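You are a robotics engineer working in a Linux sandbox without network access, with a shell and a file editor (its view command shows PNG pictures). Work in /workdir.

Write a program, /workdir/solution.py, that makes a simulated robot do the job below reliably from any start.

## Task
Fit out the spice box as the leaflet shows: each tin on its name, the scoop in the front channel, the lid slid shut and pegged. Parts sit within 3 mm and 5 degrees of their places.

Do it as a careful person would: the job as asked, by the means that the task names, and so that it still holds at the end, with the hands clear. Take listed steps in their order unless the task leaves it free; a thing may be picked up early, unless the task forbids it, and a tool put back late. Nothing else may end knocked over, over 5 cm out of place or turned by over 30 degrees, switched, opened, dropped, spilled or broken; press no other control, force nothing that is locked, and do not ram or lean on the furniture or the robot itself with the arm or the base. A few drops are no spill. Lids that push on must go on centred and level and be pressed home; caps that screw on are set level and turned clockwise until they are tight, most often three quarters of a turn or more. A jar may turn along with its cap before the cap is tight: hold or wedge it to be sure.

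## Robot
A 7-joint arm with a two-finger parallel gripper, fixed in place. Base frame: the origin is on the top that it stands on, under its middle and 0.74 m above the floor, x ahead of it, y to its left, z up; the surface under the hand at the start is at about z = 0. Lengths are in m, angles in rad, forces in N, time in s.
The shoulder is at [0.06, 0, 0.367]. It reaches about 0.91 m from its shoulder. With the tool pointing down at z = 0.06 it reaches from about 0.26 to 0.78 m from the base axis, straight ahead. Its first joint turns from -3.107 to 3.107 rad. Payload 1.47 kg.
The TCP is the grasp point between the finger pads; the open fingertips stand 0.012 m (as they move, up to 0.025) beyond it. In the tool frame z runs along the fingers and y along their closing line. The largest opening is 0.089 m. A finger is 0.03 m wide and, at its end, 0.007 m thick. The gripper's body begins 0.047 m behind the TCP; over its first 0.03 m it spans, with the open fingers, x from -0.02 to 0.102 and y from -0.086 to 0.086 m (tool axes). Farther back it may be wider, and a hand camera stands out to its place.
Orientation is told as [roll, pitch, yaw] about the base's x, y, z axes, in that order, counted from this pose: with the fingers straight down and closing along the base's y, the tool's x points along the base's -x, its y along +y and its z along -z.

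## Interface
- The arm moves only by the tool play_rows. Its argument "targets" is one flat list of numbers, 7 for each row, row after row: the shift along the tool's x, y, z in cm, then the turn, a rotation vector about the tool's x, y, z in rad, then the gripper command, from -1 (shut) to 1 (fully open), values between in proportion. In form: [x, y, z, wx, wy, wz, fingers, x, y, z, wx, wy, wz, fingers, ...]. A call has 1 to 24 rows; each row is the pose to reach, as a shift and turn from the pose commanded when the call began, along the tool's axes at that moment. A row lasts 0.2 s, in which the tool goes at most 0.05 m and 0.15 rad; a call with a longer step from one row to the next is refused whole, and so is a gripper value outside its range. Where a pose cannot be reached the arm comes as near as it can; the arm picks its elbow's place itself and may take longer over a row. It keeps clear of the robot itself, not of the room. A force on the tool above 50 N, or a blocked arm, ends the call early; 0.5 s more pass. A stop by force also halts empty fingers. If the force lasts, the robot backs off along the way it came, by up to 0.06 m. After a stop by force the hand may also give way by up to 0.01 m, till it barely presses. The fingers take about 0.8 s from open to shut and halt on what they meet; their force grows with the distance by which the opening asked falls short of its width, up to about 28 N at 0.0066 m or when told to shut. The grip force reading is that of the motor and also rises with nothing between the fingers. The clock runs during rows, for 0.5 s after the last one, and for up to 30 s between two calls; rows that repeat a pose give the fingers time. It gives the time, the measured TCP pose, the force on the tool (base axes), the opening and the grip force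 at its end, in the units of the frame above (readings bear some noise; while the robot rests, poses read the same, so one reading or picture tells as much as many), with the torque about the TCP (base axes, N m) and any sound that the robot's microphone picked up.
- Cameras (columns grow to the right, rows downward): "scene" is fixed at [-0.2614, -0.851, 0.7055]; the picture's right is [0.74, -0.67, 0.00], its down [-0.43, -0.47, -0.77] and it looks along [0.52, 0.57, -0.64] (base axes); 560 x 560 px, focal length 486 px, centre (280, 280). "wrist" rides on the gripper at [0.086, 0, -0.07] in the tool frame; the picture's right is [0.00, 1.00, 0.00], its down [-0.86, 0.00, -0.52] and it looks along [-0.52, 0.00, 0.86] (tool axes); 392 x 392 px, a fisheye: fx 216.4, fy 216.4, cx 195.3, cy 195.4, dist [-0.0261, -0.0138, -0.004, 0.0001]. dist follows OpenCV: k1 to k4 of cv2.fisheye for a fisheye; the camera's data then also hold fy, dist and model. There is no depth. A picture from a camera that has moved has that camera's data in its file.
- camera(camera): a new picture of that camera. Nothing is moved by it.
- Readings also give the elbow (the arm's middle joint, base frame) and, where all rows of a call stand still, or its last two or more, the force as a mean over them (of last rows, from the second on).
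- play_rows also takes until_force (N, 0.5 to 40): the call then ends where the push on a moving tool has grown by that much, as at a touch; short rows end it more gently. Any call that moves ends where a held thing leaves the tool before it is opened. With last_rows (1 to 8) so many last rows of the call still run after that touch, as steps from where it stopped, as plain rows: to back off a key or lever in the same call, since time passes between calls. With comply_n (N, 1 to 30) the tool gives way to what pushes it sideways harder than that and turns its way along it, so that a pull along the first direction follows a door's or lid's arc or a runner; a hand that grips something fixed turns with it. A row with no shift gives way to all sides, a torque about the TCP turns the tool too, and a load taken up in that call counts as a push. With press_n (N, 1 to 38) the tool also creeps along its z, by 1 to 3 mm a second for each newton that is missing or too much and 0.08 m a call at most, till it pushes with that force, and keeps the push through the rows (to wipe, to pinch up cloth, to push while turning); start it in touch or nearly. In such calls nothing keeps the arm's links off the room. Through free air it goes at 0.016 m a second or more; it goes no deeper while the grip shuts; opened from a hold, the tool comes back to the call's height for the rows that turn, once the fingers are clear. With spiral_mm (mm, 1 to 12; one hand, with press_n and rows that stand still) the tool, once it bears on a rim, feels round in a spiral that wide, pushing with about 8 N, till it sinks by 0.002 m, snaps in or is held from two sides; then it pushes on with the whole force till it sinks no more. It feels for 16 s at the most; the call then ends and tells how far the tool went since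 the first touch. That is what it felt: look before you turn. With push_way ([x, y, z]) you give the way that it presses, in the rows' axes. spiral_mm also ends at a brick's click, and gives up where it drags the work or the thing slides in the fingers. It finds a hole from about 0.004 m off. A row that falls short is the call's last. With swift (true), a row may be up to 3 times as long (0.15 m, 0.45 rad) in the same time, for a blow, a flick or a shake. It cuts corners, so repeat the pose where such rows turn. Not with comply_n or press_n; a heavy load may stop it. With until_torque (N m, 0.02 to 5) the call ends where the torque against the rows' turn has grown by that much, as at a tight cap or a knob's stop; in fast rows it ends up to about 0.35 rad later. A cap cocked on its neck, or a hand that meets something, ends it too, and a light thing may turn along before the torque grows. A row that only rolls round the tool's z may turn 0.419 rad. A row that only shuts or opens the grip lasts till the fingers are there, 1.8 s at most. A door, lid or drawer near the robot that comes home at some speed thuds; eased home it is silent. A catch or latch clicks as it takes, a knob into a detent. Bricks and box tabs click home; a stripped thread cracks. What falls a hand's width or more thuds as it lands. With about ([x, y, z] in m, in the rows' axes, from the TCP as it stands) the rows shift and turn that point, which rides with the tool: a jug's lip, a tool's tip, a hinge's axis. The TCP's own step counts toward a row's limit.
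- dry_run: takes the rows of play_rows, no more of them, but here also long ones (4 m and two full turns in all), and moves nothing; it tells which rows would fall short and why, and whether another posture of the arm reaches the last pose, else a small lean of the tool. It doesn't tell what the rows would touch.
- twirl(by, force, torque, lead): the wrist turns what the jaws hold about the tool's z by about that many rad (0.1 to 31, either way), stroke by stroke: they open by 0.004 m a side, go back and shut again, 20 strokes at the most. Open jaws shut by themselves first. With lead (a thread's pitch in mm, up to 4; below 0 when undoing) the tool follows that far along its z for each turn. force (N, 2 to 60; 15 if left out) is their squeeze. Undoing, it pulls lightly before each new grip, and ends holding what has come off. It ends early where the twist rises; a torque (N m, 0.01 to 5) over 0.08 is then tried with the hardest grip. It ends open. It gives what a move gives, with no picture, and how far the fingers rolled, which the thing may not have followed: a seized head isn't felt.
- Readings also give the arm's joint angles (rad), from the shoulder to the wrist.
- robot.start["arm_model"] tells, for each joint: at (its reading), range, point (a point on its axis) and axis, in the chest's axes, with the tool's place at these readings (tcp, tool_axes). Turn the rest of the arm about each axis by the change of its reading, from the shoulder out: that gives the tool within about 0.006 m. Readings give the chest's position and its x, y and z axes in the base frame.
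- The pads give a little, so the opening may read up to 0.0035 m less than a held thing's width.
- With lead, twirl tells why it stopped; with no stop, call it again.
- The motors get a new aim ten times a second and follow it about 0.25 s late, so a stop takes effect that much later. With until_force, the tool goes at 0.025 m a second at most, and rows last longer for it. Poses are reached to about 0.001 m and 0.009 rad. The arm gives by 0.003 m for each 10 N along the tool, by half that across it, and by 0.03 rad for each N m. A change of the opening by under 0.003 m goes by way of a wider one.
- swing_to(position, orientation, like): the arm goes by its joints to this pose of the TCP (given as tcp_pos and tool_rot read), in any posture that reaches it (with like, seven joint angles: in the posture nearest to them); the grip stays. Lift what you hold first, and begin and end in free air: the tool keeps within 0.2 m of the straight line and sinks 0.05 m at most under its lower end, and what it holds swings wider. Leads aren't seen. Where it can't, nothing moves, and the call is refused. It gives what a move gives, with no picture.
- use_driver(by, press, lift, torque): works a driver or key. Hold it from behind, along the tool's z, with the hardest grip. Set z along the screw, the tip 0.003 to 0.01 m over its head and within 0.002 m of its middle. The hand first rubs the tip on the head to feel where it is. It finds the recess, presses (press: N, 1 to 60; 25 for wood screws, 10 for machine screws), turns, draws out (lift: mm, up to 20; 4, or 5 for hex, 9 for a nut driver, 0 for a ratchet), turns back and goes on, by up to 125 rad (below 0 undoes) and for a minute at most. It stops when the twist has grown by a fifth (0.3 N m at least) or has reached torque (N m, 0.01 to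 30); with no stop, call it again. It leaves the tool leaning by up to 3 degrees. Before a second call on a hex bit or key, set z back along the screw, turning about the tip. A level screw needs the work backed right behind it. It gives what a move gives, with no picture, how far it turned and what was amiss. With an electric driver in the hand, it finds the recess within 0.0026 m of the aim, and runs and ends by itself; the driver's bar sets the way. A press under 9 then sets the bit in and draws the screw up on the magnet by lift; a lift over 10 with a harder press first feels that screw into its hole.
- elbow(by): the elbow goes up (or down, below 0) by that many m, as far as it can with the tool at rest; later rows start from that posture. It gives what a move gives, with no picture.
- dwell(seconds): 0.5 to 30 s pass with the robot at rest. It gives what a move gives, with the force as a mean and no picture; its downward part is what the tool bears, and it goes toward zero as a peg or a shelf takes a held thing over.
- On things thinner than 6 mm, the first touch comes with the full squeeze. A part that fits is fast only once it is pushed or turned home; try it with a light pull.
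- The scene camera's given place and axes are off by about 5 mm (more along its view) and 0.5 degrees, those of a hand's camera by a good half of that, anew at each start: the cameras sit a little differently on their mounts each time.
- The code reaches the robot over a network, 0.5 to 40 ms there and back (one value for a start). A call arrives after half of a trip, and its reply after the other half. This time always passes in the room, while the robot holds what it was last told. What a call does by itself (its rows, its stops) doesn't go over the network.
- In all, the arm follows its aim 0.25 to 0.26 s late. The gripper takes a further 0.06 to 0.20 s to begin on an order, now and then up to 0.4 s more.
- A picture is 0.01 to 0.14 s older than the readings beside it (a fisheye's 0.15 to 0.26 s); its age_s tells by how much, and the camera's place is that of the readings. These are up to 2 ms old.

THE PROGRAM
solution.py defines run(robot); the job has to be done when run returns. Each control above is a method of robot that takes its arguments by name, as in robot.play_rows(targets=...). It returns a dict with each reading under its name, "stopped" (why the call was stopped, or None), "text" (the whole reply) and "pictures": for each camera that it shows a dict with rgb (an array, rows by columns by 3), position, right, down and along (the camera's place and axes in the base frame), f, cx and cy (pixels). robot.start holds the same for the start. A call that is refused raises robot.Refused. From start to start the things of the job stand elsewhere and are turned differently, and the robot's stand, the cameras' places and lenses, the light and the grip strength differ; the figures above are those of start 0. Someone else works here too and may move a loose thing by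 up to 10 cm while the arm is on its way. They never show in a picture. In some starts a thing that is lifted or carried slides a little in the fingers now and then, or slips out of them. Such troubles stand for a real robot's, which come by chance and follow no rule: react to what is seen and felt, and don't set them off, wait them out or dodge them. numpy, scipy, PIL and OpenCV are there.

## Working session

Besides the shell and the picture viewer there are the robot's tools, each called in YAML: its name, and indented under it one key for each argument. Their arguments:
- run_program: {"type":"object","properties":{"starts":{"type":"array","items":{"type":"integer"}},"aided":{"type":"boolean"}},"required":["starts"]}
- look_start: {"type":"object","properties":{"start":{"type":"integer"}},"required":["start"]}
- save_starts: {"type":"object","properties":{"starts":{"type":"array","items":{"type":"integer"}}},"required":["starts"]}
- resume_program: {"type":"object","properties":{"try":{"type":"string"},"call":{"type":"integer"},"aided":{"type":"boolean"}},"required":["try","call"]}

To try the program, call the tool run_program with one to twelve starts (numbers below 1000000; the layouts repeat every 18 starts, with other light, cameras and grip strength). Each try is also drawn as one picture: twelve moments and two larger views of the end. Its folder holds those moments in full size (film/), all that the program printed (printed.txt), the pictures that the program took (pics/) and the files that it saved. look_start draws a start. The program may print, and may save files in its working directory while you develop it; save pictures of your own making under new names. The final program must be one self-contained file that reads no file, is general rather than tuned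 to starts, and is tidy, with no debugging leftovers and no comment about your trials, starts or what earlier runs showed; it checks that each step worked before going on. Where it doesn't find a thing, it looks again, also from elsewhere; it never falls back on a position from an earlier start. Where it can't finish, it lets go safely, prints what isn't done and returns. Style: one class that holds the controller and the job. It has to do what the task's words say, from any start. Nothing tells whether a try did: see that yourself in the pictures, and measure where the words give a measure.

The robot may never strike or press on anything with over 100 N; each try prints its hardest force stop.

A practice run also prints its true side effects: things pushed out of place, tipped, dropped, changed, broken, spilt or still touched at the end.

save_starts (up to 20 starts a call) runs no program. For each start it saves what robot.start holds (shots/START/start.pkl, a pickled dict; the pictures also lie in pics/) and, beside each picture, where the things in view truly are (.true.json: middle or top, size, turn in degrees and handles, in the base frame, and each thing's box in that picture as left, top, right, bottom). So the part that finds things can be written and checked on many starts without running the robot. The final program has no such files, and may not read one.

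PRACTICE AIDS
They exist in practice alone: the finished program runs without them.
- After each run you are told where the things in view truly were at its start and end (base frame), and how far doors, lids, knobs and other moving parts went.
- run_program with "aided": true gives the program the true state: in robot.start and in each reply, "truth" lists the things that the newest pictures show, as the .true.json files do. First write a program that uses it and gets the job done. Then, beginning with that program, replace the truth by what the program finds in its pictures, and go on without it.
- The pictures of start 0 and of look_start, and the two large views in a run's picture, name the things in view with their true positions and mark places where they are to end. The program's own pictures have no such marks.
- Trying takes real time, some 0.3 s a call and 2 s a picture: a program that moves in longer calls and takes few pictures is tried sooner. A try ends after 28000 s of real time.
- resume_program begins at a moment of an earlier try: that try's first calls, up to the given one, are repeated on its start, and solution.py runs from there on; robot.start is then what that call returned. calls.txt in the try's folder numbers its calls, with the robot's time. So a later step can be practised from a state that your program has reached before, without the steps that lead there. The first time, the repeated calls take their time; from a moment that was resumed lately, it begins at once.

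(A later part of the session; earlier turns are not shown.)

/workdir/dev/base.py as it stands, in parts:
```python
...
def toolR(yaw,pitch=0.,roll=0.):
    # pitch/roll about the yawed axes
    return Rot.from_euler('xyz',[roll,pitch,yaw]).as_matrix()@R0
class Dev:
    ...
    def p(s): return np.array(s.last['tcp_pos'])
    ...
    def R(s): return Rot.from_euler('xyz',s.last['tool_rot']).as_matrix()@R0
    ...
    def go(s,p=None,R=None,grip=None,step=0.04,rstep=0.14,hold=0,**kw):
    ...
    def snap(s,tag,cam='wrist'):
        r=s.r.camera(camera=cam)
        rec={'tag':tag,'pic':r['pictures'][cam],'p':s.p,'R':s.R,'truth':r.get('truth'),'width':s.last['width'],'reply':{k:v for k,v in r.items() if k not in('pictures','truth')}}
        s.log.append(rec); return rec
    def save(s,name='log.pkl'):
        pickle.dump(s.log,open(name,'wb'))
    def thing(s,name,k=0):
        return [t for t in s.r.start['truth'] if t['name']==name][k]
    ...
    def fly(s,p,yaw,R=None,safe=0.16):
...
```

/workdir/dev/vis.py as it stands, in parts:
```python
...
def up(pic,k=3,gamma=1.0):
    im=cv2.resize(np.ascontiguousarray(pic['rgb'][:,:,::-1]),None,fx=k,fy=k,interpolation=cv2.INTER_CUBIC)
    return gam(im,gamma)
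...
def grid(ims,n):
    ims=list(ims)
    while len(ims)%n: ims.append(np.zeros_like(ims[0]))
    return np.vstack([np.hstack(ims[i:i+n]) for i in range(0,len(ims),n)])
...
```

run_program:
  starts: [9]
  aided: true

```text
start 9: the program ran to its end; ended at 89 s after 76 calls; force stops 0; side effects: none; picture: runs/007_start9/film.png
truly, at the start (base frame, m): spice box middle [0.313, 0.196, 0.035], turned -88.0 degrees; long divider middle [0.41, -0.097, 0.032], turned -90.0 degrees; short divider middle [0.47, -0.028, 0.032], turned -90.0 degrees; short divider middle [0.47, -0.168, 0.032], turned -90.0 degrees; turmeric tin middle [0.309, 0.484, 0.033], turned -69.0 degrees; chilli tin middle [0.4, 0.41, 0.033], turned -87.0 degrees; cumin tin middle [0.302, 0.566, 0.033], turned -78.0 degrees; kokum tin middle [0.394, 0.491, 0.033], turned -96.0 degrees; salt tin middle [0.299, 0.412, 0.033], turned -1.0 degrees; coriander tin middle [0.387, 0.573, 0.033], turned -105.0 degrees; spice scoop middle [0.224, 0.477, 0.022], turned -85.0 degrees; sliding lid middle [0.29, -0.054, 0.024], turned 97.0 degrees; lid peg middle [0.265, -0.207, 0.029], turned -90.0 degrees; divider board middle [0.345, -0.097, 0.016], turned -90.0 degrees; spice box leaflet middle [0.606, 0.334, 0.133], turned -95.0 degrees
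truly, at the end (base frame, m): spice box middle [0.312, 0.195, 0.035], turned -88.0 degrees; long divider middle [0.329, 0.199, 0.032], turned -89.0 degrees; short divider middle [0.47, -0.028, 0.032], turned -90.0 degrees; turmeric tin middle [0.309, 0.484, 0.033], turned -69.0 degrees; chilli tin middle [0.4, 0.41, 0.033], turned -87.0 degrees; cumin tin middle [0.302, 0.566, 0.033], turned -78.0 degrees; kokum tin middle [0.394, 0.491, 0.033], turned -96.0 degrees; salt tin middle [0.299, 0.412, 0.033], turned -1.0 degrees; coriander tin middle [0.387, 0.573, 0.033], turned -105.0 degrees; spice scoop middle [0.224, 0.477, 0.022], turned -85.0 degrees; sliding lid middle [0.29, -0.054, 0.024], turned 97.0 degrees; lid peg middle [0.265, -0.207, 0.029], turned -90.0 degrees; spice box leaflet middle [0.606, 0.334, 0.133], turned -95.0 degrees; tin board middle [0.319, 0.485, 0.008], turned -85.0 degrees; divider board middle [0.345, -0.097, 0.016], turned -90.0 degrees
off 4 0.0034 tip depth 0.0003 [-0.12, 0.08, 0.25]
off 7 0.0052 tip depth 0.0003 [0.41, -0.05, 0.28]
off 9 0.007 tip depth 0.0008 [0.22, 0.13, 0.05]
off 11 0.0085 tip depth 0.0075 [0.3, 0.04, -0.11]
off 13 0.0104 tip depth 0.0079 [-0.1, 0.24, 0.18]
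off 15 0.0133 tip depth 0.008 [0.25, 0.2, 0.26]
off 18 0.0162 tip depth 0.0419 [1.73, 0.6, 0.37]
off 22 0.022 tip depth 0.0485 [2.36, 0.6, 0.76]
off 30 0.0284 tip depth 0.053 [-0.13, -0.32, -0.04]
grip t 70.0 [0.4103, -0.098, 0.0598] [-0.007, 0.001, -1.574] F [-0.4, 0.2, 0.1] T [0.01, -0.01, -0.01] w 0.0048 22.7 q [0.024, 0.346, -0.229, 2.599, 0.346, 0.227, -2.096] None {'mean force': [0.06, -0.12, -0.09], "joints allow a turn about the tool's z of": [5.76, -2.094]} []
lift t 71.8 [0.4091, -0.0962, 0.131] [-0.007, 0.001, -1.574] F [0.4, 0.6, 0.1] T [0.01, -0.02, 0.01] w 0.0048 22.4 q [0.154, 0.077, -0.41, 2.634, 0.068, 0.447, -1.887] None {'mean force': [-0.18, 0.24, 0.11], "joints allow a turn about the tool's z of": [5.585, -1.222]} []
weigh t 75.3 [0.4091, -0.0961, 0.131] [-0.007, 0.001, -1.574] F [-0.3, 0.5, 0.0] T [0.01, -0.01, 0.02] w 0.0048 22.1 q [0.154, 0.077, -0.41, 2.634, 0.068, 0.447, -1.887] None {'mean force': [0.16, 0.07, -0.32]} []
pre t 80.4 [0.329, 0.1987, 0.1149] [-0.001, 0.005, -1.539] F [-0.9, -0.2, -1.1] T [0.0, -0.01, -0.01] w 0.0048 22.5 q [0.562, 0.052, 0.07, 2.74, 0.003, 0.347, -0.972] None {'mean force': [0.1, 0.19, -0.37], "joints allow a turn about the tool's z of": [4.014, -2.094]} []
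ins t 83.9 [0.3284, 0.1982, 0.0654] [-0.001, 0.005, -1.541] F [-0.2, 0.2, 0.0] T [0.0, 0.0, -0.04] w 0.0048 22.7 q [0.572, 0.257, 0.049, 2.721, -0.047, 0.164, -0.935] stopped in row 15: the force on the tool changed by as much as was asked; the commanded pose now lies on the row's line, as far along as the tool got {"joints allow a turn about the tool's z of": [4.887, -2.967], 'stopped in row 15': "the force on the tool changed by as much as was asked; the commanded pose now lies on the row's line, as far along as the tool got"} []
ins t 85.2 [0.3284, 0.1982, 0.0656] [0.0, 0.007, -1.539] F [0.5, 1.7, -0.7] T [0.03, -0.02, -0.02] w 0.0052 22.2 q [0.571, 0.255, 0.051, 2.724, -0.047, 0.159, -0.937] None {'mean force': [0.39, 2.37, -0.6], "joints allow a turn about the tool's z of": [4.887, -2.967]} []
```

```bash
cd /workdir; cat > dev/e6.py <<'EOF'
def run(robot):
    d=Dev(robot); rad=np.radians
    d.go([*d.p[:2],0.36]); d.fly([0.33,0.1,0.17],-np.pi/2)
    Rc=d.R.copy(); pc=d.p.copy(); p0=pc.copy(); R0_=Rc.copy()
    def step(dp,w=(0,0,0),n=1,hold=1):
        nonlocal pc,Rc
        dp=np.array(dp)/1000; w=np.array(w,float)
        rows=[[*(Rc.T@dp*100*k/n),*(Rc.T@w*k/n),1] for k in range(1,n+1)]; rows+=[rows[-1]]*hold
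        d.last=robot.play_rows(targets=[float(x) for r in rows for x in r])
        pc=pc+dp; Rc=Rot.from_rotvec(w).as_matrix()@Rc
        print(np.round((pc-p0)*1000,1),'err',np.round((d.p-pc)*1000,1),np.round(Rot.from_matrix(d.R@Rc.T).as_rotvec()*1000),d.last['joint angles'])
    for ax in range(3):
        e=np.eye(3)[ax]
        for k in range(5): step(e*0.4)
        for k in range(6): step(-e*0.4)
        print()
    for k in range(8): step([0,0,-6])
    for k in range(3): step([0,0,16])
    print()
    for ax in range(3):
        e=np.eye(3)[ax]
        for k in range(3): step([0,0,0],e*0.003)
        for k in range(4): step([0,0,0],-e*0.003)
EOF
cat dev/base.py dev/e6.py > solution.py
```

```text
(no output)
```

run_program:
  starts: [9]
  aided: true

```text
start 9: the program ran to its end; ended at 63 s after 68 calls; force stops 0; side effects: none; picture: runs/008_start9/film.png
truly, at the start (base frame, m): spice box middle [0.313, 0.196, 0.035], turned -88.0 degrees; long divider middle [0.41, -0.097, 0.032], turned -90.0 degrees; short divider middle [0.47, -0.028, 0.032], turned -90.0 degrees; short divider middle [0.47, -0.168, 0.032], turned -90.0 degrees; turmeric tin middle [0.309, 0.484, 0.033], turned -69.0 degrees; chilli tin middle [0.4, 0.41, 0.033], turned -87.0 degrees; cumin tin middle [0.302, 0.566, 0.033], turned -78.0 degrees; kokum tin middle [0.394, 0.491, 0.033], turned -96.0 degrees; salt tin middle [0.299, 0.412, 0.033], turned -1.0 degrees; coriander tin middle [0.387, 0.573, 0.033], turned -105.0 degrees; spice scoop middle [0.224, 0.477, 0.022], turned -85.0 degrees; sliding lid middle [0.29, -0.054, 0.024], turned 97.0 degrees; lid peg middle [0.265, -0.207, 0.029], turned -90.0 degrees; divider board middle [0.345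, -0.097, 0.016], turned -90.0 degrees; spice box leaflet middle [0.606, 0.334, 0.133], turned -95.0 degrees
truly, at the end (base frame, m): spice box middle [0.313, 0.196, 0.035], turned -88.0 degrees; long divider middle [0.41, -0.097, 0.032], turned -90.0 degrees; short divider middle [0.47, -0.028, 0.032], turned -90.0 degrees; short divider middle [0.47, -0.168, 0.032], turned -90.0 degrees; turmeric tin middle [0.309, 0.484, 0.033], turned -69.0 degrees; chilli tin middle [0.4, 0.41, 0.033], turned -87.0 degrees; cumin tin middle [0.302, 0.566, 0.033], turned -78.0 degrees; kokum tin middle [0.394, 0.491, 0.033], turned -96.0 degrees; salt tin middle [0.299, 0.412, 0.033], turned -1.0 degrees; coriander tin middle [0.387, 0.573, 0.033], turned -105.0 degrees; spice scoop middle [0.224, 0.477, 0.022], turned -85.0 degrees; sliding lid middle [0.29, -0.054, 0.024], turned 97.0 degrees; lid peg middle [0.265, -0.207, 0.029], turned -90.0 degrees; divider board middle [0.345, -0.097, 0.016], turned -90.0 degrees; spice box leaflet middle [0.606, 0.334, 0.133], turned -95.0 degrees; tin board middle [0.319, 0.485, 0.008], turned -85.0 degrees
 -0.11, 0.34, -1.145]
[ -0.4  -0.4 -32.4] err [2.  0.8 0.7] [0. 0. 0.] [0.658, -0.188, -0.344, 2.894, -0.15, 0.422, -1.115]
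[ -0.4  -0.4 -16.4] err [0.9 0.8 1.1] [ 0. -0. -2.] [0.642, -0.265, -0.33, 2.892, -0.175, 0.501, -1.096]
[-0.4 -0.4 -0.4] err [-0.2  1.3  0.6] [0. 0. 0.] [0.634, -0.332, -0.316, 2.883, -0.183, 0.576, -1.086]

[-0.4 -0.4 -0.4] err [ 0.8  2.  -0.5] [-3.  0. -0.] [0.635, -0.323, -0.318, 2.88, -0.182, 0.571, -1.086]
[-0.4 -0.4 -0.4] err [ 0.7  2.  -0.5] [-6.  0.  0.] [0.635, -0.323, -0.318, 2.88, -0.182, 0.571, -1.086]
[-0.4 -0.4 -0.4] err [ 0.7  2.  -0.5] [-9.  0.  0.] [0.635, -0.323, -0.318, 2.88, -0.182, 0.571, -1.086]
[-0.4 -0.4 -0.4] err [ 1.4  0.9 -0.4] [-6.  0.  0.] [0.634, -0.323, -0.319, 2.88, -0.182, 0.571, -1.089]
[-0.4 -0.4 -0.4] err [ 1.4  0.9 -0.4] [-3.  0.  0.] [0.634, -0.323, -0.319, 2.88, -0.182, 0.571, -1.089]
[-0.4 -0.4 -0.4] err [ 1.4  0.9 -0.4] [-0.  0.  0.] [0.634, -0.323, -0.319, 2.88, -0.182, 0.571, -1.089]
[-0.4 -0.4 -0.4] err [ 1.4  0.9 -0.4] [3. 0. 0.] [0.634, -0.323, -0.319, 2.88, -0.182, 0.571, -1.089]
[-0.4 -0.4 -0.4] err [1.2 0.7 0.1] [-1.  4.  0.] [0.635, -0.319, -0.319, 2.873, -0.18, 0.583, -1.091]
[-0.4 -0.4 -0.4] err [1.2 0.7 0.1] [-1.  1.  0.] [0.635, -0.319, -0.319, 2.873, -0.18, 0.583, -1.091]
[-0.4 -0.4 -0.4] err [1.2 0.7 0.1] [-1. -2.  0.] [0.635, -0.319, -0.319, 2.873, -0.18, 0.583, -1.091]
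[-0.4 -0.4 -0.4] err [1.2 0.7 0.1] [-1.  1.  0.] [0.635, -0.319, -0.319, 2.873, -0.18, 0.583, -1.091]
[-0.4 -0.4 -0.4] err [1.2 0.7 0.1] [-1.  4.  0.] [0.635, -0.319, -0.319, 2.873, -0.18, 0.583, -1.091]
[-0.4 -0.4 -0.4] err [1.2 0.7 0.1] [-1.  7.  0.] [0.635, -0.319, -0.319, 2.873, -0.18, 0.583, -1.091]
[-0.4 -0.4 -0.4] err [1.  0.8 0.1] [-4. -1. -0.] [0.628, -0.326, -0.311, 2.882, -0.194, 0.574, -1.075]
[-0.4 -0.4 -0.4] err [1.  0.8 0. ] [-4. -1. -3.] [0.628, -0.326, -0.311, 2.882, -0.194, 0.574, -1.075]
[-0.4 -0.4 -0.4] err [1.  0.8 0.1] [-4. -1. -6.] [0.628, -0.326, -0.311, 2.882, -0.194, 0.574, -1.075]
[-0.4 -0.4 -0.4] err [1.  0.8 0. ] [-5. -1. -0.] [0.63, -0.326, -0.312, 2.882, -0.195, 0.572, -1.084]
[-0.4 -0.4 -0.4] err [1.  0.8 0. ] [-5. -1.  3.] [0.63, -0.326, -0.312, 2.882, -0.195, 0.572, -1.084]
[-0.4 -0.4 -0.4] err [0.2 0.4 0. ] [-5. -1. -3.] [0.628, -0.33, -0.309, 2.883, -0.195, 0.574, -1.075]
[-0.4 -0.4 -0.4] err [0.2 0.4 0. ] [-5. -1. -0.] [0.628, -0.33, -0.309, 2.883, -0.195, 0.574, -1.075]
[-0.4 -0.4 -0.4] err [ 1.   0.8 -0.3] [-5. -1.  3.] [0.628, -0.325, -0.311, 2.882, -0.194, 0.572, -1.075]
```

```bash
cd /workdir; cat runs/008_start9/printed.txt | head -48
```

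```text
[0.4 0.  0. ] err [0.4 0.6 0.1] [0. 0. 0.] [0.639, -0.328, -0.326, 2.88, -0.187, 0.576, -1.086]
[0.8 0.  0. ] err [ 0.6  0.8 -0.7] [0. 0. 0.] [0.641, -0.321, -0.326, 2.878, -0.185, 0.571, -1.087]
[1.2 0.  0. ] err [0.1 0.8 0.3] [0. 0. 0.] [0.639, -0.326, -0.326, 2.878, -0.187, 0.576, -1.086]
[1.6 0.  0. ] err [0.6 1.1 0.2] [0. 0. 0.] [0.641, -0.321, -0.326, 2.875, -0.185, 0.574, -1.087]
[2. 0. 0.] err [0.2 1.1 0.2] [0. 0. 0.] [0.641, -0.321, -0.326, 2.875, -0.185, 0.574, -1.087]
[1.6 0.  0. ] err [1.  0.5 0.1] [0. 0. 0.] [0.639, -0.321, -0.328, 2.875, -0.185, 0.574, -1.089]
[1.2 0.  0. ] err [1.4 0.5 0.1] [0. 0. 0.] [0.639, -0.321, -0.328, 2.875, -0.185, 0.574, -1.089]
[0.8 0.  0. ] err [1.4 1.2 0.2] [0. 0. 0.] [0.641, -0.321, -0.326, 2.875, -0.185, 0.574, -1.087]
[0.4 0.  0. ] err [ 0.8  0.8 -0.2] [0. 0. 0.] [0.639, -0.326, -0.326, 2.878, -0.187, 0.574, -1.086]
[0. 0. 0.] err [ 1.3  0.8 -0.2] [0. 0. 0.] [0.639, -0.326, -0.326, 2.878, -0.187, 0.576, -1.086]
[-0.4  0.   0. ] err [ 0.7  0.3 -0.1] [0. 0. 0.] [0.639, -0.33, -0.325, 2.882, -0.188, 0.576, -1.086]

[-0.4  0.4  0. ] err [ 0.8 -0.1 -0.1] [0. 0. 0.] [0.639, -0.33, -0.325, 2.882, -0.188, 0.576, -1.086]
[-0.4  0.8  0. ] err [0.1 0.6 0. ] [0. 0. 0.] [0.639, -0.33, -0.323, 2.882, -0.187, 0.576, -1.082]
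[-0.4  1.2  0. ] err [ 1.1  0.5 -0.1] [0. 0. 0.] [0.641, -0.325, -0.323, 2.878, -0.185, 0.574, -1.084]
[-0.4  1.6  0. ] err [ 0.6  1.2 -0.3] [0. 0. 0.] [0.642, -0.326, -0.321, 2.88, -0.183, 0.574, -1.08]
[-0.4  2.   0. ] err [ 0.6  0.7 -0.3] [0. 0. 0.] [0.642, -0.326, -0.321, 2.88, -0.183, 0.574, -1.08]
[-0.4  1.6  0. ] err [ 0.6  1.1 -0.3] [0. 0. 0.] [0.642, -0.326, -0.321, 2.88, -0.183, 0.574, -1.08]
[-0.4  1.2  0. ] err [ 0.6  1.5 -0.3] [0. 0. 0.] [0.642, -0.326, -0.321, 2.88, -0.183, 0.574, -1.08]
[-0.4  0.8  0. ] err [ 1.2  0.7 -0.4] [0. 0. 0.] [0.641, -0.325, -0.323, 2.878, -0.185, 0.574, -1.084]
[-0.4  0.4  0. ] err [ 0.1  0.7 -0.2] [0. 0. 0.] [0.639, -0.33, -0.323, 2.882, -0.187, 0.574, -1.082]
[-0.4  0.   0. ] err [ 0.4  0.1 -0.3] [0. 0. 0.] [0.637, -0.328, -0.325, 2.882, -0.187, 0.574, -1.086]
[-0.4 -0.4  0. ] err [ 0.4  0.6 -0.3] [0. 0. 0.] [0.637, -0.328, -0.325, 2.882, -0.187, 0.574, -1.086]

[-0.4 -0.4  0.4] err [ 0.4  0.6 -0.7] [0. 0. 0.] [0.637, -0.328, -0.325, 2.882, -0.187, 0.574, -1.086]
[-0.4 -0.4  0.8] err [ 0.6  0.6 -0.1] [0. 0. 0.] [0.637, -0.333, -0.325, 2.882, -0.188, 0.579, -1.086]
[-0.4 -0.4  1.2] err [0.6 0.7 0.6] [0. 0. 0.] [0.637, -0.337, -0.323, 2.88, -0.188, 0.583, -1.084]
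[-0.4 -0.4  1.6] err [0.6 0.7 0.1] [0. 0. 0.] [0.637, -0.337, -0.323, 2.88, -0.188, 0.583, -1.084]
[-0.4 -0.4  2. ] err [0.6 0.7 0.6] [0. 0. 0.] [0.635, -0.34, -0.323, 2.88, -0.188, 0.588, -1.084]
[-0.4 -0.4  1.6] err [ 0.7  0.8 -0. ] [0. 0. 0.] [0.637, -0.335, -0.323, 2.88, -0.188, 0.583, -1.086]
[-0.4 -0.4  1.2] err [0.7 0.8 0.5] [0. 0. 0.] [0.637, -0.337, -0.323, 2.88, -0.188, 0.583, -1.086]
[-0.4 -0.4  0.8] err [ 0.5  0.7 -0.4] [0. 0. 0.] [0.637, -0.332, -0.325, 2.882, -0.188, 0.578, -1.086]
[-0.4 -0.4  0.4] err [0.6 0.7 0.1] [0. 0. 0.] [0.637, -0.332, -0.325, 2.882, -0.188, 0.578, -1.086]
[-0.4 -0.4  0. ] err [1.2 0.4 0.3] [0. 0. 0.] [0.637, -0.33, -0.325, 2.88, -0.187, 0.578, -1.087]
[-0.4 -0.4 -0.4] err [1.2 0.5 0.7] [0. 0. 0.] [0.637, -0.33, -0.325, 2.88, -0.187, 0.578, -1.087]

[-0.4 -0.4 -6.4] err [1.5 0.4 0.3] [ 0. -0. -2.] [0.641, -0.302, -0.33, 2.883, -0.183, 0.546, -1.091]
[ -0.4  -0.4 -12.4] err [ 1.7  0.4 -0.2] [ 0. -0. -2.] [0.644, -0.276, -0.335, 2.887, -0.178, 0.517, -1.096]
[ -0.4  -0.4 -18.4] err [ 1.1  0.1 -0.2] [0. 0. 0.] [0.648, -0.251, -0.339, 2.892, -0.173, 0.487, -1.101]
[ -0.4  -0.4 -24.4] err [ 1.5  0.1 -0.2] [0. 0. 0.] [0.653, -0.222, -0.342, 2.894, -0.164, 0.457, -1.107]
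[ -0.4  -0.4 -30.4] err [ 1.8  0.4 -0.3] [0. 0. 0.] [0.658, -0.194, -0.347, 2.896, -0.154, 0.428, -1.115]
[ -0.4  -0.4 -36.4] err [1.1 0.1 0.2] [ 0. -0. -2.] [0.663, -0.171, -0.351, 2.899, -0.145, 0.401, -1.121]
[ -0.4  -0.4 -42.4] err [ 0.8  0.  -0.4] [0. 0. 0.] [0.67, -0.14, -0.354, 2.901, -0.129, 0.368, -1.133]
[ -0.4  -0.4 -48.4] err [1.6 0.1 0.1] [ 0. -0. -2.] [0.679, -0.11, -0.358, 2.901, -0.11, 0.34, -1.145]
[ -0.4  -0.4 -32.4] err [2.  0.8 0.7] [0. 0. 0.] [0.658, -0.188, -0.344, 2.894, -0.15, 0.422, -1.115]
[ -0.4  -0.4 -16.4] err [0.9 0.8 1.1] [ 0. -0. -2.] [0.642, -0.265, -0.33, 2.892, -0.175, 0.501, -1.096]
[-0.4 -0.4 -0.4] err [-0.2  1.3  0.6] [0. 0. 0.] [0.634, -0.332, -0.316, 2.883, -0.183, 0.576, -1.086]
```

```bash
cd /workdir; python3 -c "
import sys; sys.path.insert(0,'dev')
from vis import *
L=pickle.load(open('runs/007_start9/log.pkl','rb'))
print([l['tag'] for l in L])
cv2.imwrite('v/a.png',grid([up(L[i]['pic'],1.4,0.7)[:480] for i in (0,1,2,3,5,7)],3))
"
```

```text
['pre', 'grip', 'held', 'above', 'above', 'above', 'in', 'after']
```

View /workdir/v/a.png

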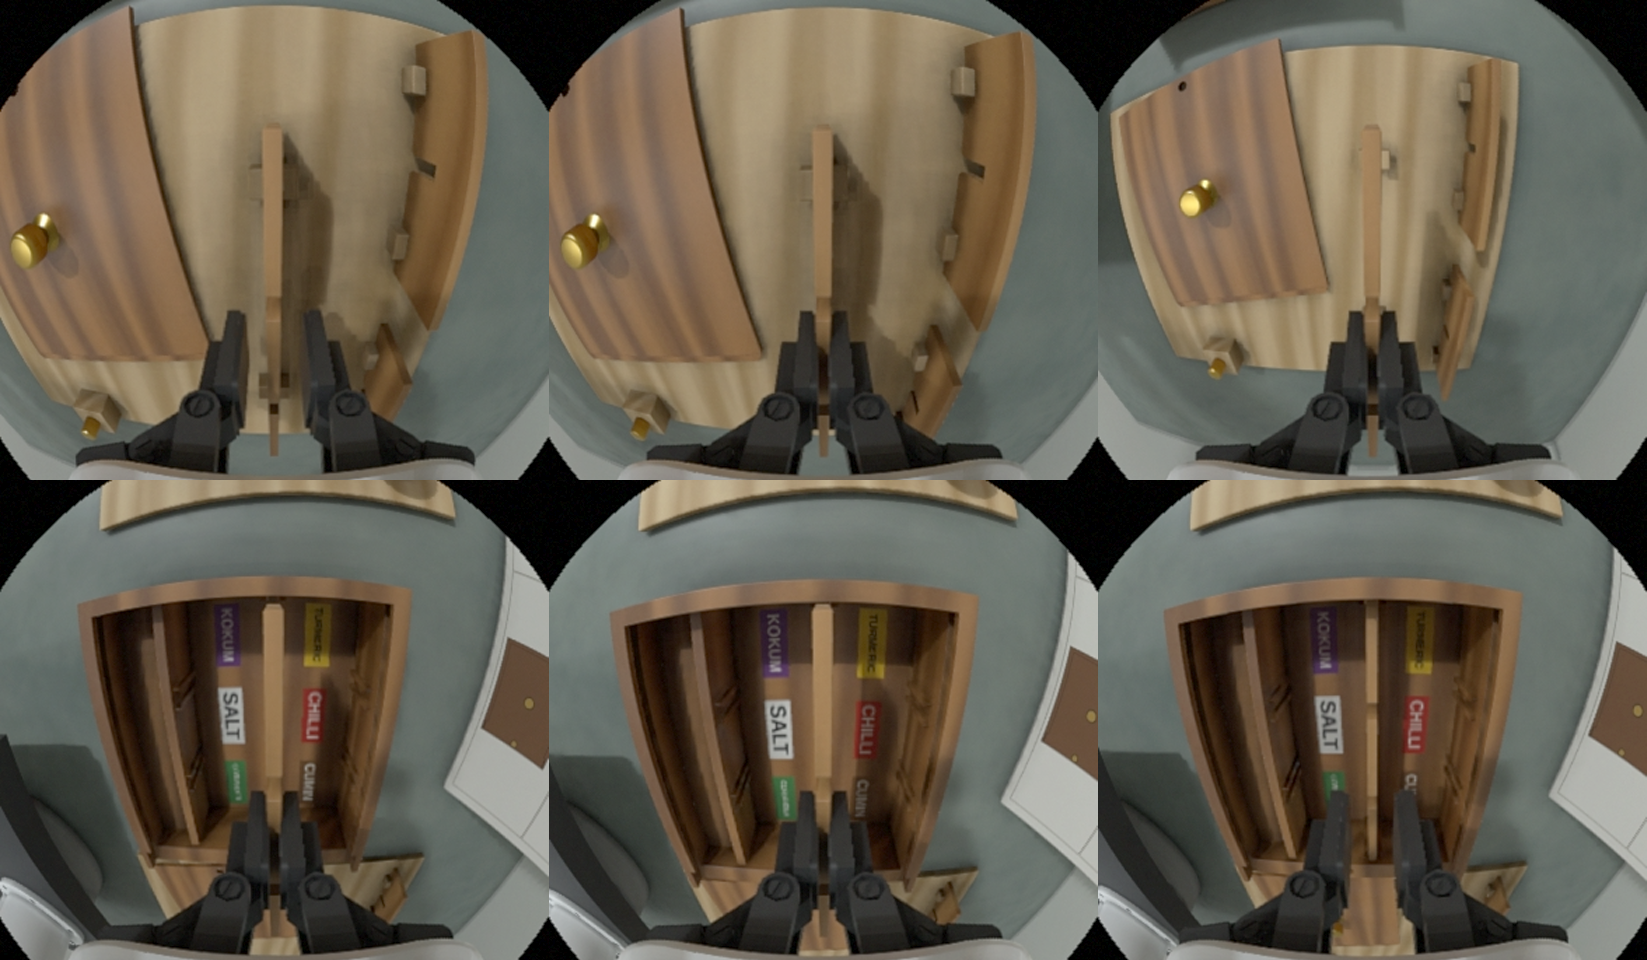

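```bash
cd /workdir; cat > dev/e7.py <<'EOF'
def run(robot):
    d=Dev(robot); rad=np.radians
    C=np.array([0.3121,0.1948,0]); ps=rad(-88.31)
    X=np.array([np.cos(ps),np.sin(ps),0]); Y=np.array([-X[1],X[0],0]); Z=np.array([0,0,1.])
    W=lambda x,y,z:C+x*X+y*Y+z*Z
    def sh(tag):
        l=d.last; print(tag,np.round([(d.p-C)@X,(d.p-C)@Y,d.p[2]],4),l['tool_rot'],l.get('mean force',l['ft_force']),l['ft_torque'],l['width'],l['finger_force'],(l['stopped'] or '')[:60],l.get('sound',''),[k for k in l if 'ound' in k or 'heard' in k])
    def settle(p,R,tol=0.0004):
        for k in range(6):
            d.go(p,R,hold=2)
            if np.abs(d.p-p)[:2].max()<tol and abs(d.p[2]-p[2])<0.001: break
    g=lambda w:2*w/0.0889-1
    def pick(p,yaw,w,up,tag,R=None):
        R=toolR(yaw) if R is None else R
        d.grip=g(w); d.fly([p[0],p[1],p[2]+0.035],yaw,R,safe=0.14); settle(np.array(p),R); d.go(grip=-1); d.go(hold=2); sh(tag+' grip'); d.snap(tag+' grip')
        d.go([*d.p[:2],up],hold=3); d.last=robot.dwell(seconds=2); sh(tag+' weigh'); d.snap(tag+' held')
    def down(p,R,f,tag,step=0.003):
        d.go(p,R,step=step,until_force=f); sh(tag); d.go(hold=3); sh(tag)
    def leave(w,tag,up=0.13):
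        d.go(grip=g(w)); d.go(hold=2); sh(tag+' open'); d.go([*d.p[:2],up],hold=4); d.snap(tag+' after')
    d.go([*d.p[:2],0.36])
    pick([0.4095,-0.0985,0.06],rad(-90.24),0.022,0.13,'long')
    R=toolR(ps); d.go(W(-0.002,0.017,0.13),R); settle(W(-0.002,0.017,0.122),R); settle(W(-0.0037,0.017,0.112),R)
    down(W(-0.0035,0.017,0.057),R,8,'long'); leave(0.012,'long')
    for (x,y),xs in (((0.4698,-0.0288),-0.032),((0.4691,-0.1689),0.025)):
        pick([x,y-0.022,0.06],rad(-90.2),0.022,0.13,'short')
        R=toolR(ps-np.pi/2); d.go(W(xs,-0.007,0.13),R); d.go(W(xs,-0.007,0.122),R,hold=4); d.snap('short above'); settle(W(xs,-0.0048,0.109),R)
        down(W(xs,-0.005,0.057),R,8,'short'); leave(0.012,'short')
    for k,nm in enumerate(('turmeric','chilli','cumin','kokum','salt','coriander')):
        t=np.array(d.thing(nm+' tin')['centre'])+[-0.001,-0.001,0]
        pick([t[0],t[1],0.0695],ps,0.03,0.145,nm)
        x=-0.0035+0.057*(k%3-1); y=0.017+(0.0285 if k<3 else -0.0285)
        R=toolR(ps); d.go(W(x,y,0.145),R); d.go(W(x,y,0.135),R,hold=4); d.snap(nm+' above'); settle(W(x,y,0.12),R)
        down(W(x,y,0.066),R,4,nm); leave(0.018,nm)
    a=rad(-85); u=np.array([np.cos(a),np.sin(a),0]); c=np.array([0.2238,0.4758,0])
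    pick(c-u*0.025+Z*0.0445,a,0.028,0.13,'scoop')
    R=toolR(ps,rad(14)); d.go(W(-0.03,-0.056,0.13),R,hold=4); d.snap('scoop above'); settle(W(-0.022,-0.056,0.105),R)
    down(W(-0.022,-0.056,0.08),R,3,'scoop',0.002); d.snap('scoop in'); leave(0.0145,'scoop')
    a=rad(97.41)
    pick([0.2897,-0.0558,0.046],a+np.pi,0.04,0.12,'lid') if False else pick([0.2897,-0.0558,0.046],a,0.04,0.12,'lid')
    d.go(W(0.25,0,0.12),toolR(ps+np.pi+rad(90))); d.go(W(0.25,0,0.12),toolR(ps+2*np.pi-0.001)) if False else None
    d.go(W(0.25,0,0.12),toolR(ps),hold=4); d.snap('lid far'); R=toolR(ps)
    d.go(W(0.179,0,0.11),R,hold=4); d.snap('lid above'); d.snap('lid above','scene'); settle(W(0.179,0,0.099),R); d.snap('lid above')
    down(W(0.179,0,0.090),R,2,'lid',0.001); d.snap('lid porch')
    z=0.0945
    for x in (0.17,0.15,0.12,0.08,0.04,0.01,0.0):
        d.go(W(x,0,z),R,step=0.004,until_force=6); sh('slide'); d.go(hold=3); sh('slide')
    d.snap('lid shut'); leave(0.04,'lid',0.14)
    pick([0.2645,-0.2085,0.059],rad(-90),0.03,0.13,'peg')
    d.go(W(0.0875,0,0.13),R,hold=4); d.snap('peg above'); settle(W(0.0875,0,0.114),R); d.snap('peg above')
    down(W(0.0875,0,0.088),R,5,'peg',0.002); leave(0.03,'peg',0.15)
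    d.save()
EOF
cat dev/base.py dev/e7.py > solution.py
```

```text
(no output)
```

run_program:
  starts: [9]
  aided: true

```text
start 9: the program ran to its end; ended at 411 s after 325 calls; force stops 0; side effects: none; picture: runs/009_start9/film.png
truly, at the start (base frame, m): spice box middle [0.313, 0.196, 0.035], turned -88.0 degrees; long divider middle [0.41, -0.097, 0.032], turned -90.0 degrees; short divider middle [0.47, -0.028, 0.032], turned -90.0 degrees; short divider middle [0.47, -0.168, 0.032], turned -90.0 degrees; turmeric tin middle [0.309, 0.484, 0.033], turned -69.0 degrees; chilli tin middle [0.4, 0.41, 0.033], turned -87.0 degrees; cumin tin middle [0.302, 0.566, 0.033], turned -78.0 degrees; kokum tin middle [0.394, 0.491, 0.033], turned -96.0 degrees; salt tin middle [0.299, 0.412, 0.033], turned -1.0 degrees; coriander tin middle [0.387, 0.573, 0.033], turned -105.0 degrees; spice scoop middle [0.224, 0.477, 0.022], turned -85.0 degrees; sliding lid middle [0.29, -0.054, 0.024], turned 97.0 degrees; lid peg middle [0.265, -0.207, 0.029], turned -90.0 degrees; divider board middle [0.345, -0.097, 0.016], turned -90.0 degrees; spice box leaflet middle [0.606, 0.334, 0.133], turned -95.0 degrees
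truly, at the end (base frame, m): spice box middle [0.312, 0.206, 0.035], turned -89.0 degrees; long divider middle [0.328, 0.209, 0.032], turned -89.0 degrees; short divider middle [0.328, 0.238, 0.032], turned -179.0 degrees; short divider middle [0.329, 0.181, 0.032], turned -179.0 degrees; turmeric tin middle [0.355, 0.268, 0.033], turned -66.0 degrees; chilli tin middle [0.356, 0.211, 0.033], turned -86.0 degrees; cumin tin middle [0.359, 0.153, 0.033], turned -78.0 degrees; kokum tin middle [0.297, 0.268, 0.033], turned -97.0 degrees; salt tin middle [0.3, 0.209, 0.033], turned -1.0 degrees; coriander tin middle [0.301, 0.152, 0.033], turned -105.0 degrees; spice scoop middle [0.255, 0.211, 0.044], turned -89.0 degrees; sliding lid middle [0.316, 0.036, 0.05], turned -89.0 degrees; lid peg middle [0.316, 0.064, 0.057], turned 89.0 degrees; divider board middle [0.344, -0.097, 0.016], turned -90.0 degrees; spice box leaflet middle [0.606, 0.334, 0.133], turned -95.0 degrees; tin board middle [0.319, 0.485, 0.008], turned -85.0 degrees
002, -1.541] [-0.04, 0.07, -1.28] [-0.02, -0.05, -0.01] 0.0209 24.0   []
slide [0.1652 0.0002 0.0952] [0.005, 0.002, -1.541] [-0.2, 0.4, -1.1] [0.0, 0.0, 0.01] 0.0209 23.1 stopped in row 3: the force on the tool changed by as much a  []
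slide [ 0.1658 -0.0004  0.095 ] [0.007, 0.002, -1.543] [0.55, 0.01, -1.24] [-0.01, -0.02, -0.04] 0.0209 24.4   []
slide [ 1.63e-01 -1.00e-04  9.43e-02] [0.005, 0.002, -1.541] [-0.3, 0.0, -1.6] [0.01, 0.03, -0.01] 0.0209 23.3 stopped in row 3: the force on the tool changed by as much a  []
slide [ 0.1628 -0.0002  0.0943] [-0.002, -0.002, -1.541] [0.11, 0.09, -1.27] [-0.02, 0.02, 0.01] 0.0209 24.2   []
slide [ 0.1599 -0.0005  0.094 ] [-0.002, -0.002, -1.541] [-0.1, 0.1, -1.2] [-0.02, -0.01, 0.02] 0.0209 23.9 stopped in row 3: the force on the tool changed by as much a  []
slide [ 0.1599 -0.0006  0.0936] [-0.002, -0.002, -1.541] [0.01, -0.22, -1.21] [0.0, 0.01, 0.0] 0.0209 23.7   []
slide [ 0.1576 -0.0008  0.094 ] [-0.002, -0.002, -1.541] [0.2, 0.1, -0.4] [0.02, -0.04, 0.01] 0.0209 23.6 stopped in row 2: the force on the tool changed by as much a  []
slide [ 0.1576 -0.0009  0.094 ] [-0.002, -0.002, -1.541] [0.16, 0.03, -1.1] [0.02, 0.02, -0.02] 0.0209 23.6   []
slide [ 0.1573 -0.0008  0.0932] [-0.002, -0.002, -1.541] [0.1, -0.4, -1.7] [0.01, -0.03, 0.01] 0.0209 23.6 stopped in row 2: the force on the tool changed by as much a  []
slide [ 0.1573 -0.0008  0.0932] [-0.002, -0.002, -1.543] [0.19, 0.05, -1.32] [0.01, 0.0, -0.01] 0.0209 23.8   []
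slide [ 0.1571 -0.0007  0.0938] [-0.002, -0.002, -1.541] [-0.6, -0.4, -1.0] [-0.01, 0.05, 0.01] 0.0209 24.0 stopped in row 2: the force on the tool changed by as much a  []
slide [ 0.1572 -0.0007  0.0938] [-0.002, -0.002, -1.541] [-0.09, -0.06, -1.37] [0.01, 0.01, 0.03] 0.0209 23.5   []
lid open [ 0.1572 -0.0007  0.0938] [-0.002, -0.002, -1.541] [0.27, 0.0, 0.28] [-0.02, 0.0, -0.01] 0.0396 0.1   []
peg grip [ 0.4012 -0.0594  0.059 ] [-0.009, 0.004, -1.572] [-0.09, 0.31, -0.22] [0.0, 0.0, 0.0] 0.0139 23.6   []
peg weigh [ 0.402  -0.0592  0.1298] [-0.007, 0.005, -1.569] [0.0, -0.15, -0.28] [0.0, -0.03, 0.02] 0.0139 24.1   []
peg [0.0869 0.0002 0.1115] [0.003, 0.0, -1.548] [1.0, -0.1, -0.5] [0.02, 0.0, 0.0] 0.0139 24.0 stopped in row 4: the force on the tool changed by as much a  []
peg [0.0868 0.0003 0.1115] [0.003, 0.0, -1.548] [0.02, -0.07, -0.14] [-0.05, 0.0, 0.01] 0.0139 23.5   []
peg open [0.0868 0.0003 0.1115] [0.003, 0.0, -1.548] [0.1, 0.28, -0.26] [0.01, -0.02, -0.03] 0.0296 0.2   []
```

```bash
cd /workdir; cut -c1-170 runs/009_start9/printed.txt | sed 's/: the force on the tool.*//' | head -64
```

```text
long grip [0.2961 0.0887 0.0603] [-0.002, 0.007, -1.579] [0.5, -0.08, -0.17] [-0.02, -0.03, 0.06] 0.0045 22.6   []
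long weigh [0.2955 0.0885 0.1317] [-0.002, 0.007, -1.581] [-0.03, 0.08, -0.11] [-0.04, 0.0, 0.05] 0.0045 22.8   []
long [-0.0038  0.0172  0.0602] [0.005, 0.005, -1.539] [1.4, 1.3, 0.5] [0.0, 0.0, -0.04] 0.0045 22.1 stopped in row 19
long [-0.0037  0.0172  0.0602] [0.005, 0.005, -1.539] [1.54, 0.47, -0.19] [0.02, -0.02, -0.06] 0.0055 22.8   []
long open [-0.0034  0.0168  0.0599] [0.0, -0.005, -1.539] [0.06, 0.18, 0.01] [0.01, 0.01, 0.0] 0.0122 0.1   []
short grip [0.2503 0.1515 0.0594] [-0.003, -0.002, -1.571] [0.13, 0.08, 0.11] [0.01, 0.01, 0.0] 0.0049 22.7   []
short weigh [0.2506 0.1503 0.1301] [-0.003, -0.002, -1.571] [0.02, -0.04, -0.27] [-0.02, 0.04, 0.05] 0.0049 23.1   []
short [-0.0328 -0.0052  0.0596] [0.002, 0.002, -3.11] [0.4, -0.5, 0.4] [0.03, 0.03, 0.0] 0.0049 22.3 stopped in row 18
short [-0.0328 -0.0054  0.0598] [-0.002, 0.009, -3.11] [-0.06, -0.16, 0.95] [-0.04, 0.07, 0.01] 0.0049 21.9   []
short open [-0.0319 -0.0052  0.0596] [-0.002, 0.009, -3.11] [0.05, -0.02, -0.13] [-0.04, -0.01, 0.03] 0.0119 0.0   []
short grip [0.3901 0.1451 0.0601] [0.0, -0.002, -1.578] [0.23, 0.06, 0.27] [0.0, 0.01, -0.01] 0.0049 22.4   []
short weigh [0.3913 0.1458 0.1304] [0.004, 0.002, -1.577] [0.0, 0.17, -0.17] [-0.01, -0.02, -0.02] 0.0049 22.6   []
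short [ 0.0247 -0.0055  0.0602] [0.003, -0.004, -3.112] [0.1, 0.4, 0.1] [-0.02, -0.02, 0.0] 0.0049 22.4 stopped in row 18
short [ 0.0247 -0.0055  0.0602] [0.003, -0.004, -3.112] [0.26, 0.38, 0.49] [-0.01, -0.02, -0.02] 0.0049 22.8   []
short open [ 0.0247 -0.0055  0.0601] [0.003, -0.004, -3.112] [-0.04, -0.02, -0.11] [-0.01, -0.02, 0.0] 0.0119 0.0   []
turmeric grip [-0.2888  0.0053  0.0691] [0.0, -0.011, -1.545] [0.12, 0.24, -0.07] [0.0, -0.03, 0.0] 0.0142 23.6   []
turmeric weigh [-0.289   0.0058  0.1463] [0.002, -0.005, -1.543] [-0.03, 0.03, -0.63] [0.01, 0.01, -0.03] 0.0142 24.1   []
turmeric [-0.0603  0.0453  0.0701] [0.002, 0.002, -1.541] [-0.6, 1.0, 0.1] [0.04, -0.04, 0.03] 0.0135 24.2 stopped in row 19
turmeric [-0.0602  0.0452  0.0701] [0.002, 0.0, -1.541] [-0.1, 0.17, 0.16] [0.0, -0.02, -0.04] 0.0135 24.1   []
turmeric open [-0.0602  0.0452  0.0701] [0.002, 0.0, -1.541] [-0.13, -0.1, -0.19] [-0.03, -0.05, -0.03] 0.0177 0.1   []
chilli grip [-0.2115  0.0933  0.0696] [-0.007, -0.004, -1.541] [0.12, 0.27, 0.4] [-0.01, -0.03, -0.04] 0.014 23.6   []
chilli weigh [-0.2088  0.093   0.1449] [-0.007, -0.004, -1.541] [-0.11, 0.02, -0.61] [0.0, 0.01, -0.03] 0.014 24.0   []
chilli [-0.0054  0.0442  0.0695] [0.002, 0.0, -1.539] [-0.9, -1.0, 1.1] [-0.01, -0.03, -0.03] 0.014 23.5 stopped in row 18
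chilli [-0.0045  0.0446  0.0694] [0.002, 0.0, -1.539] [-0.1, 0.16, 0.22] [0.01, -0.01, -0.01] 0.014 24.0   []
chilli open [-0.0046  0.0446  0.0693] [0.002, 0.0, -1.539] [0.04, -0.07, -0.11] [0.04, 0.04, 0.01] 0.0175 0.1   []
cumin grip [-3.702e-01 -2.000e-04  6.900e-02] [0.003, 0.005, -1.541] [0.18, -0.07, 0.09] [0.03, 0.02, 0.0] 0.0138 24.4   []
cumin weigh [-0.3677 -0.0015  0.1445] [0.003, 0.005, -1.541] [0.03, -0.08, -0.51] [0.02, 0.0, -0.03] 0.0138 24.2   []
cumin [0.0542 0.0465 0.0688] [0.0, -0.002, -1.541] [0.6, -0.2, 0.2] [0.02, 0.0, -0.01] 0.0138 23.6 stopped in row 18
cumin [0.0541 0.0463 0.0688] [0.0, -0.002, -1.539] [0.33, -0.08, 0.02] [0.02, 0.01, 0.0] 0.0138 24.0   []
cumin open [0.0541 0.0464 0.0688] [0.0, -0.002, -1.539] [0.06, 0.24, 0.15] [0.0, 0.01, -0.01] 0.0181 0.1   []
kokum grip [-0.2925  0.0897  0.0696] [-0.002, 0.0, -1.541] [-0.11, -0.07, -0.22] [0.01, 0.02, 0.0] 0.0136 23.9   []
kokum weigh [-0.2911  0.0892  0.1435] [-0.002, 0.0, -1.541] [-0.02, -0.08, -0.63] [0.0, 0.02, -0.01] 0.0136 23.8   []
kokum [-0.0608 -0.012   0.0695] [-0.002, 0.0, -1.541] [-0.1, 0.4, -0.2] [0.01, 0.0, -0.01] 0.0136 24.1 stopped in row 18
kokum [-0.0607 -0.012   0.0695] [-0.002, 0.002, -1.541] [-0.11, -0.11, 0.24] [0.01, -0.03, -0.01] 0.0136 24.3   []
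kokum open [-0.0608 -0.012   0.0696] [0.002, -0.004, -1.543] [0.32, 0.0, -0.16] [0.01, 0.0, -0.03] 0.0174 0.0   []
salt grip [-0.2164 -0.0072  0.0692] [0.005, -0.002, -1.543] [0.03, 0.09, 0.65] [0.02, 0.01, -0.02] 0.014 23.5   []
salt weigh [-0.2156 -0.0074  0.145 ] [0.0, -0.002, -1.543] [0.11, -0.05, -0.56] [0.02, -0.04, 0.0] 0.014 24.2   []
salt [-0.0032 -0.0119  0.0691] [-0.002, -0.004, -1.543] [0.2, 0.0, 0.9] [0.03, -0.03, 0.0] 0.014 24.1 stopped in row 19
salt [-0.0032 -0.0119  0.0691] [-0.002, -0.004, -1.543] [0.1, 0.23, -0.08] [0.02, 0.0, 0.01] 0.014 23.5   []
salt open [-0.0028 -0.0111  0.0688] [-0.002, -0.004, -1.543] [0.13, -0.24, -0.23] [-0.03, 0.02, 0.03] 0.0175 0.1   []
coriander grip [-0.3745  0.085   0.0693] [-0.002, 0.007, -1.543] [-0.18, 0.11, 0.15] [-0.01, -0.01, 0.01] 0.0141 23.5   []
coriander weigh [-0.3744  0.0838  0.1461] [-0.002, 0.007, -1.543] [-0.01, 0.17, -0.62] [0.0, 0.0, 0.0] 0.0141 24.1   []
coriander [ 0.0532 -0.0118  0.0693] [0.004, -0.004, -1.543] [-0.4, -0.2, -1.2] [0.04, -0.03, -0.02] 0.0141 23.5 stopped in row 19
coriander [ 0.0533 -0.0118  0.0693] [0.004, -0.004, -1.543] [0.09, 0.33, -0.02] [0.02, 0.01, 0.03] 0.0141 24.0   []
coriander open [ 0.0533 -0.0118  0.0693] [0.004, -0.004, -1.543] [-0.14, -0.05, -0.02] [-0.03, -0.02, 0.0] 0.0176 0.1   []
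scoop grip [-0.3085 -0.0816  0.0445] [0.003, -0.007, -1.489] [-0.02, -0.19, 0.0] [0.02, -0.02, 0.01] 0.0118 23.8   []
scoop weigh [-0.3086 -0.0827  0.1293] [0.003, -0.007, -1.489] [0.08, -0.11, 0.03] [0.02, -0.01, -0.02] 0.0118 24.0   []
scoop [-0.0226 -0.0564  0.0863] [0.0, 0.245, -1.539] [-0.4, -0.5, 0.0] [0.02, 0.05, 0.02] 0.0118 23.6 stopped in row 12
scoop [-0.0227 -0.0565  0.0863] [0.0, 0.245, -1.539] [0.06, 0.06, 0.97] [0.0, 0.03, 0.03] 0.0118 24.3   []
scoop open [-0.0227 -0.0564  0.0868] [0.003, 0.245, -1.543] [1.78, 1.08, 0.48] [0.03, -0.02, -0.01] 0.0133 0.1   []
lid grip [ 0.2501 -0.0297  0.0462] [-0.002, 0.0, 1.702] [-0.13, -0.05, 0.75] [0.01, 0.03, 0.01] 0.0209 24.0   []
lid weigh [ 0.2497 -0.0282  0.1208] [-0.002, 0.003, 1.7] [0.04, -0.05, -1.23] [0.01, 0.01, 0.03] 0.0209 23.9   []
lid [ 0.1787 -0.0005  0.0897] [-0.002, 0.0, -1.541] [-0.8, 1.0, -0.8] [0.08, -0.02, -0.03] 0.0209 24.1   []
lid [ 0.1787 -0.0005  0.0897] [-0.002, 0.0, -1.541] [0.13, -0.15, -0.72] [0.0, 0.02, 0.0] 0.0209 24.1   []
slide [ 0.1696 -0.0002  0.0943] [0.007, 0.002, -1.541] [0.1, -0.1, -2.1] [-0.01, -0.02, -0.02] 0.0209 24.6   []
slide [ 0.1696 -0.0002  0.0942] [0.005, 0.002, -1.541] [-0.04, 0.07, -1.28] [-0.02, -0.05, -0.01] 0.0209 24.0   []
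slide [0.1652 0.0002 0.0952] [0.005, 0.002, -1.541] [-0.2, 0.4, -1.1] [0.0, 0.0, 0.01] 0.0209 23.1 stopped in row 3
slide [ 0.1658 -0.0004  0.095 ] [0.007, 0.002, -1.543] [0.55, 0.01, -1.24] [-0.01, -0.02, -0.04] 0.0209 24.4   []
slide [ 1.63e-01 -1.00e-04  9.43e-02] [0.005, 0.002, -1.541] [-0.3, 0.0, -1.6] [0.01, 0.03, -0.01] 0.0209 23.3 stopped in row 3
slide [ 0.1628 -0.0002  0.0943] [-0.002, -0.002, -1.541] [0.11, 0.09, -1.27] [-0.02, 0.02, 0.01] 0.0209 24.2   []
slide [ 0.1599 -0.0005  0.094 ] [-0.002, -0.002, -1.541] [-0.1, 0.1, -1.2] [-0.02, -0.01, 0.02] 0.0209 23.9 stopped in row 3
slide [ 0.1599 -0.0006  0.0936] [-0.002, -0.002, -1.541] [0.01, -0.22, -1.21] [0.0, 0.01, 0.0] 0.0209 23.7   []
slide [ 0.1576 -0.0008  0.094 ] [-0.002, -0.002, -1.541] [0.2, 0.1, -0.4] [0.02, -0.04, 0.01] 0.0209 23.6 stopped in row 2
slide [ 0.1576 -0.0009  0.094 ] [-0.002, -0.002, -1.541] [0.16, 0.03, -1.1] [0.02, 0.02, -0.02] 0.0209 23.6   []
```

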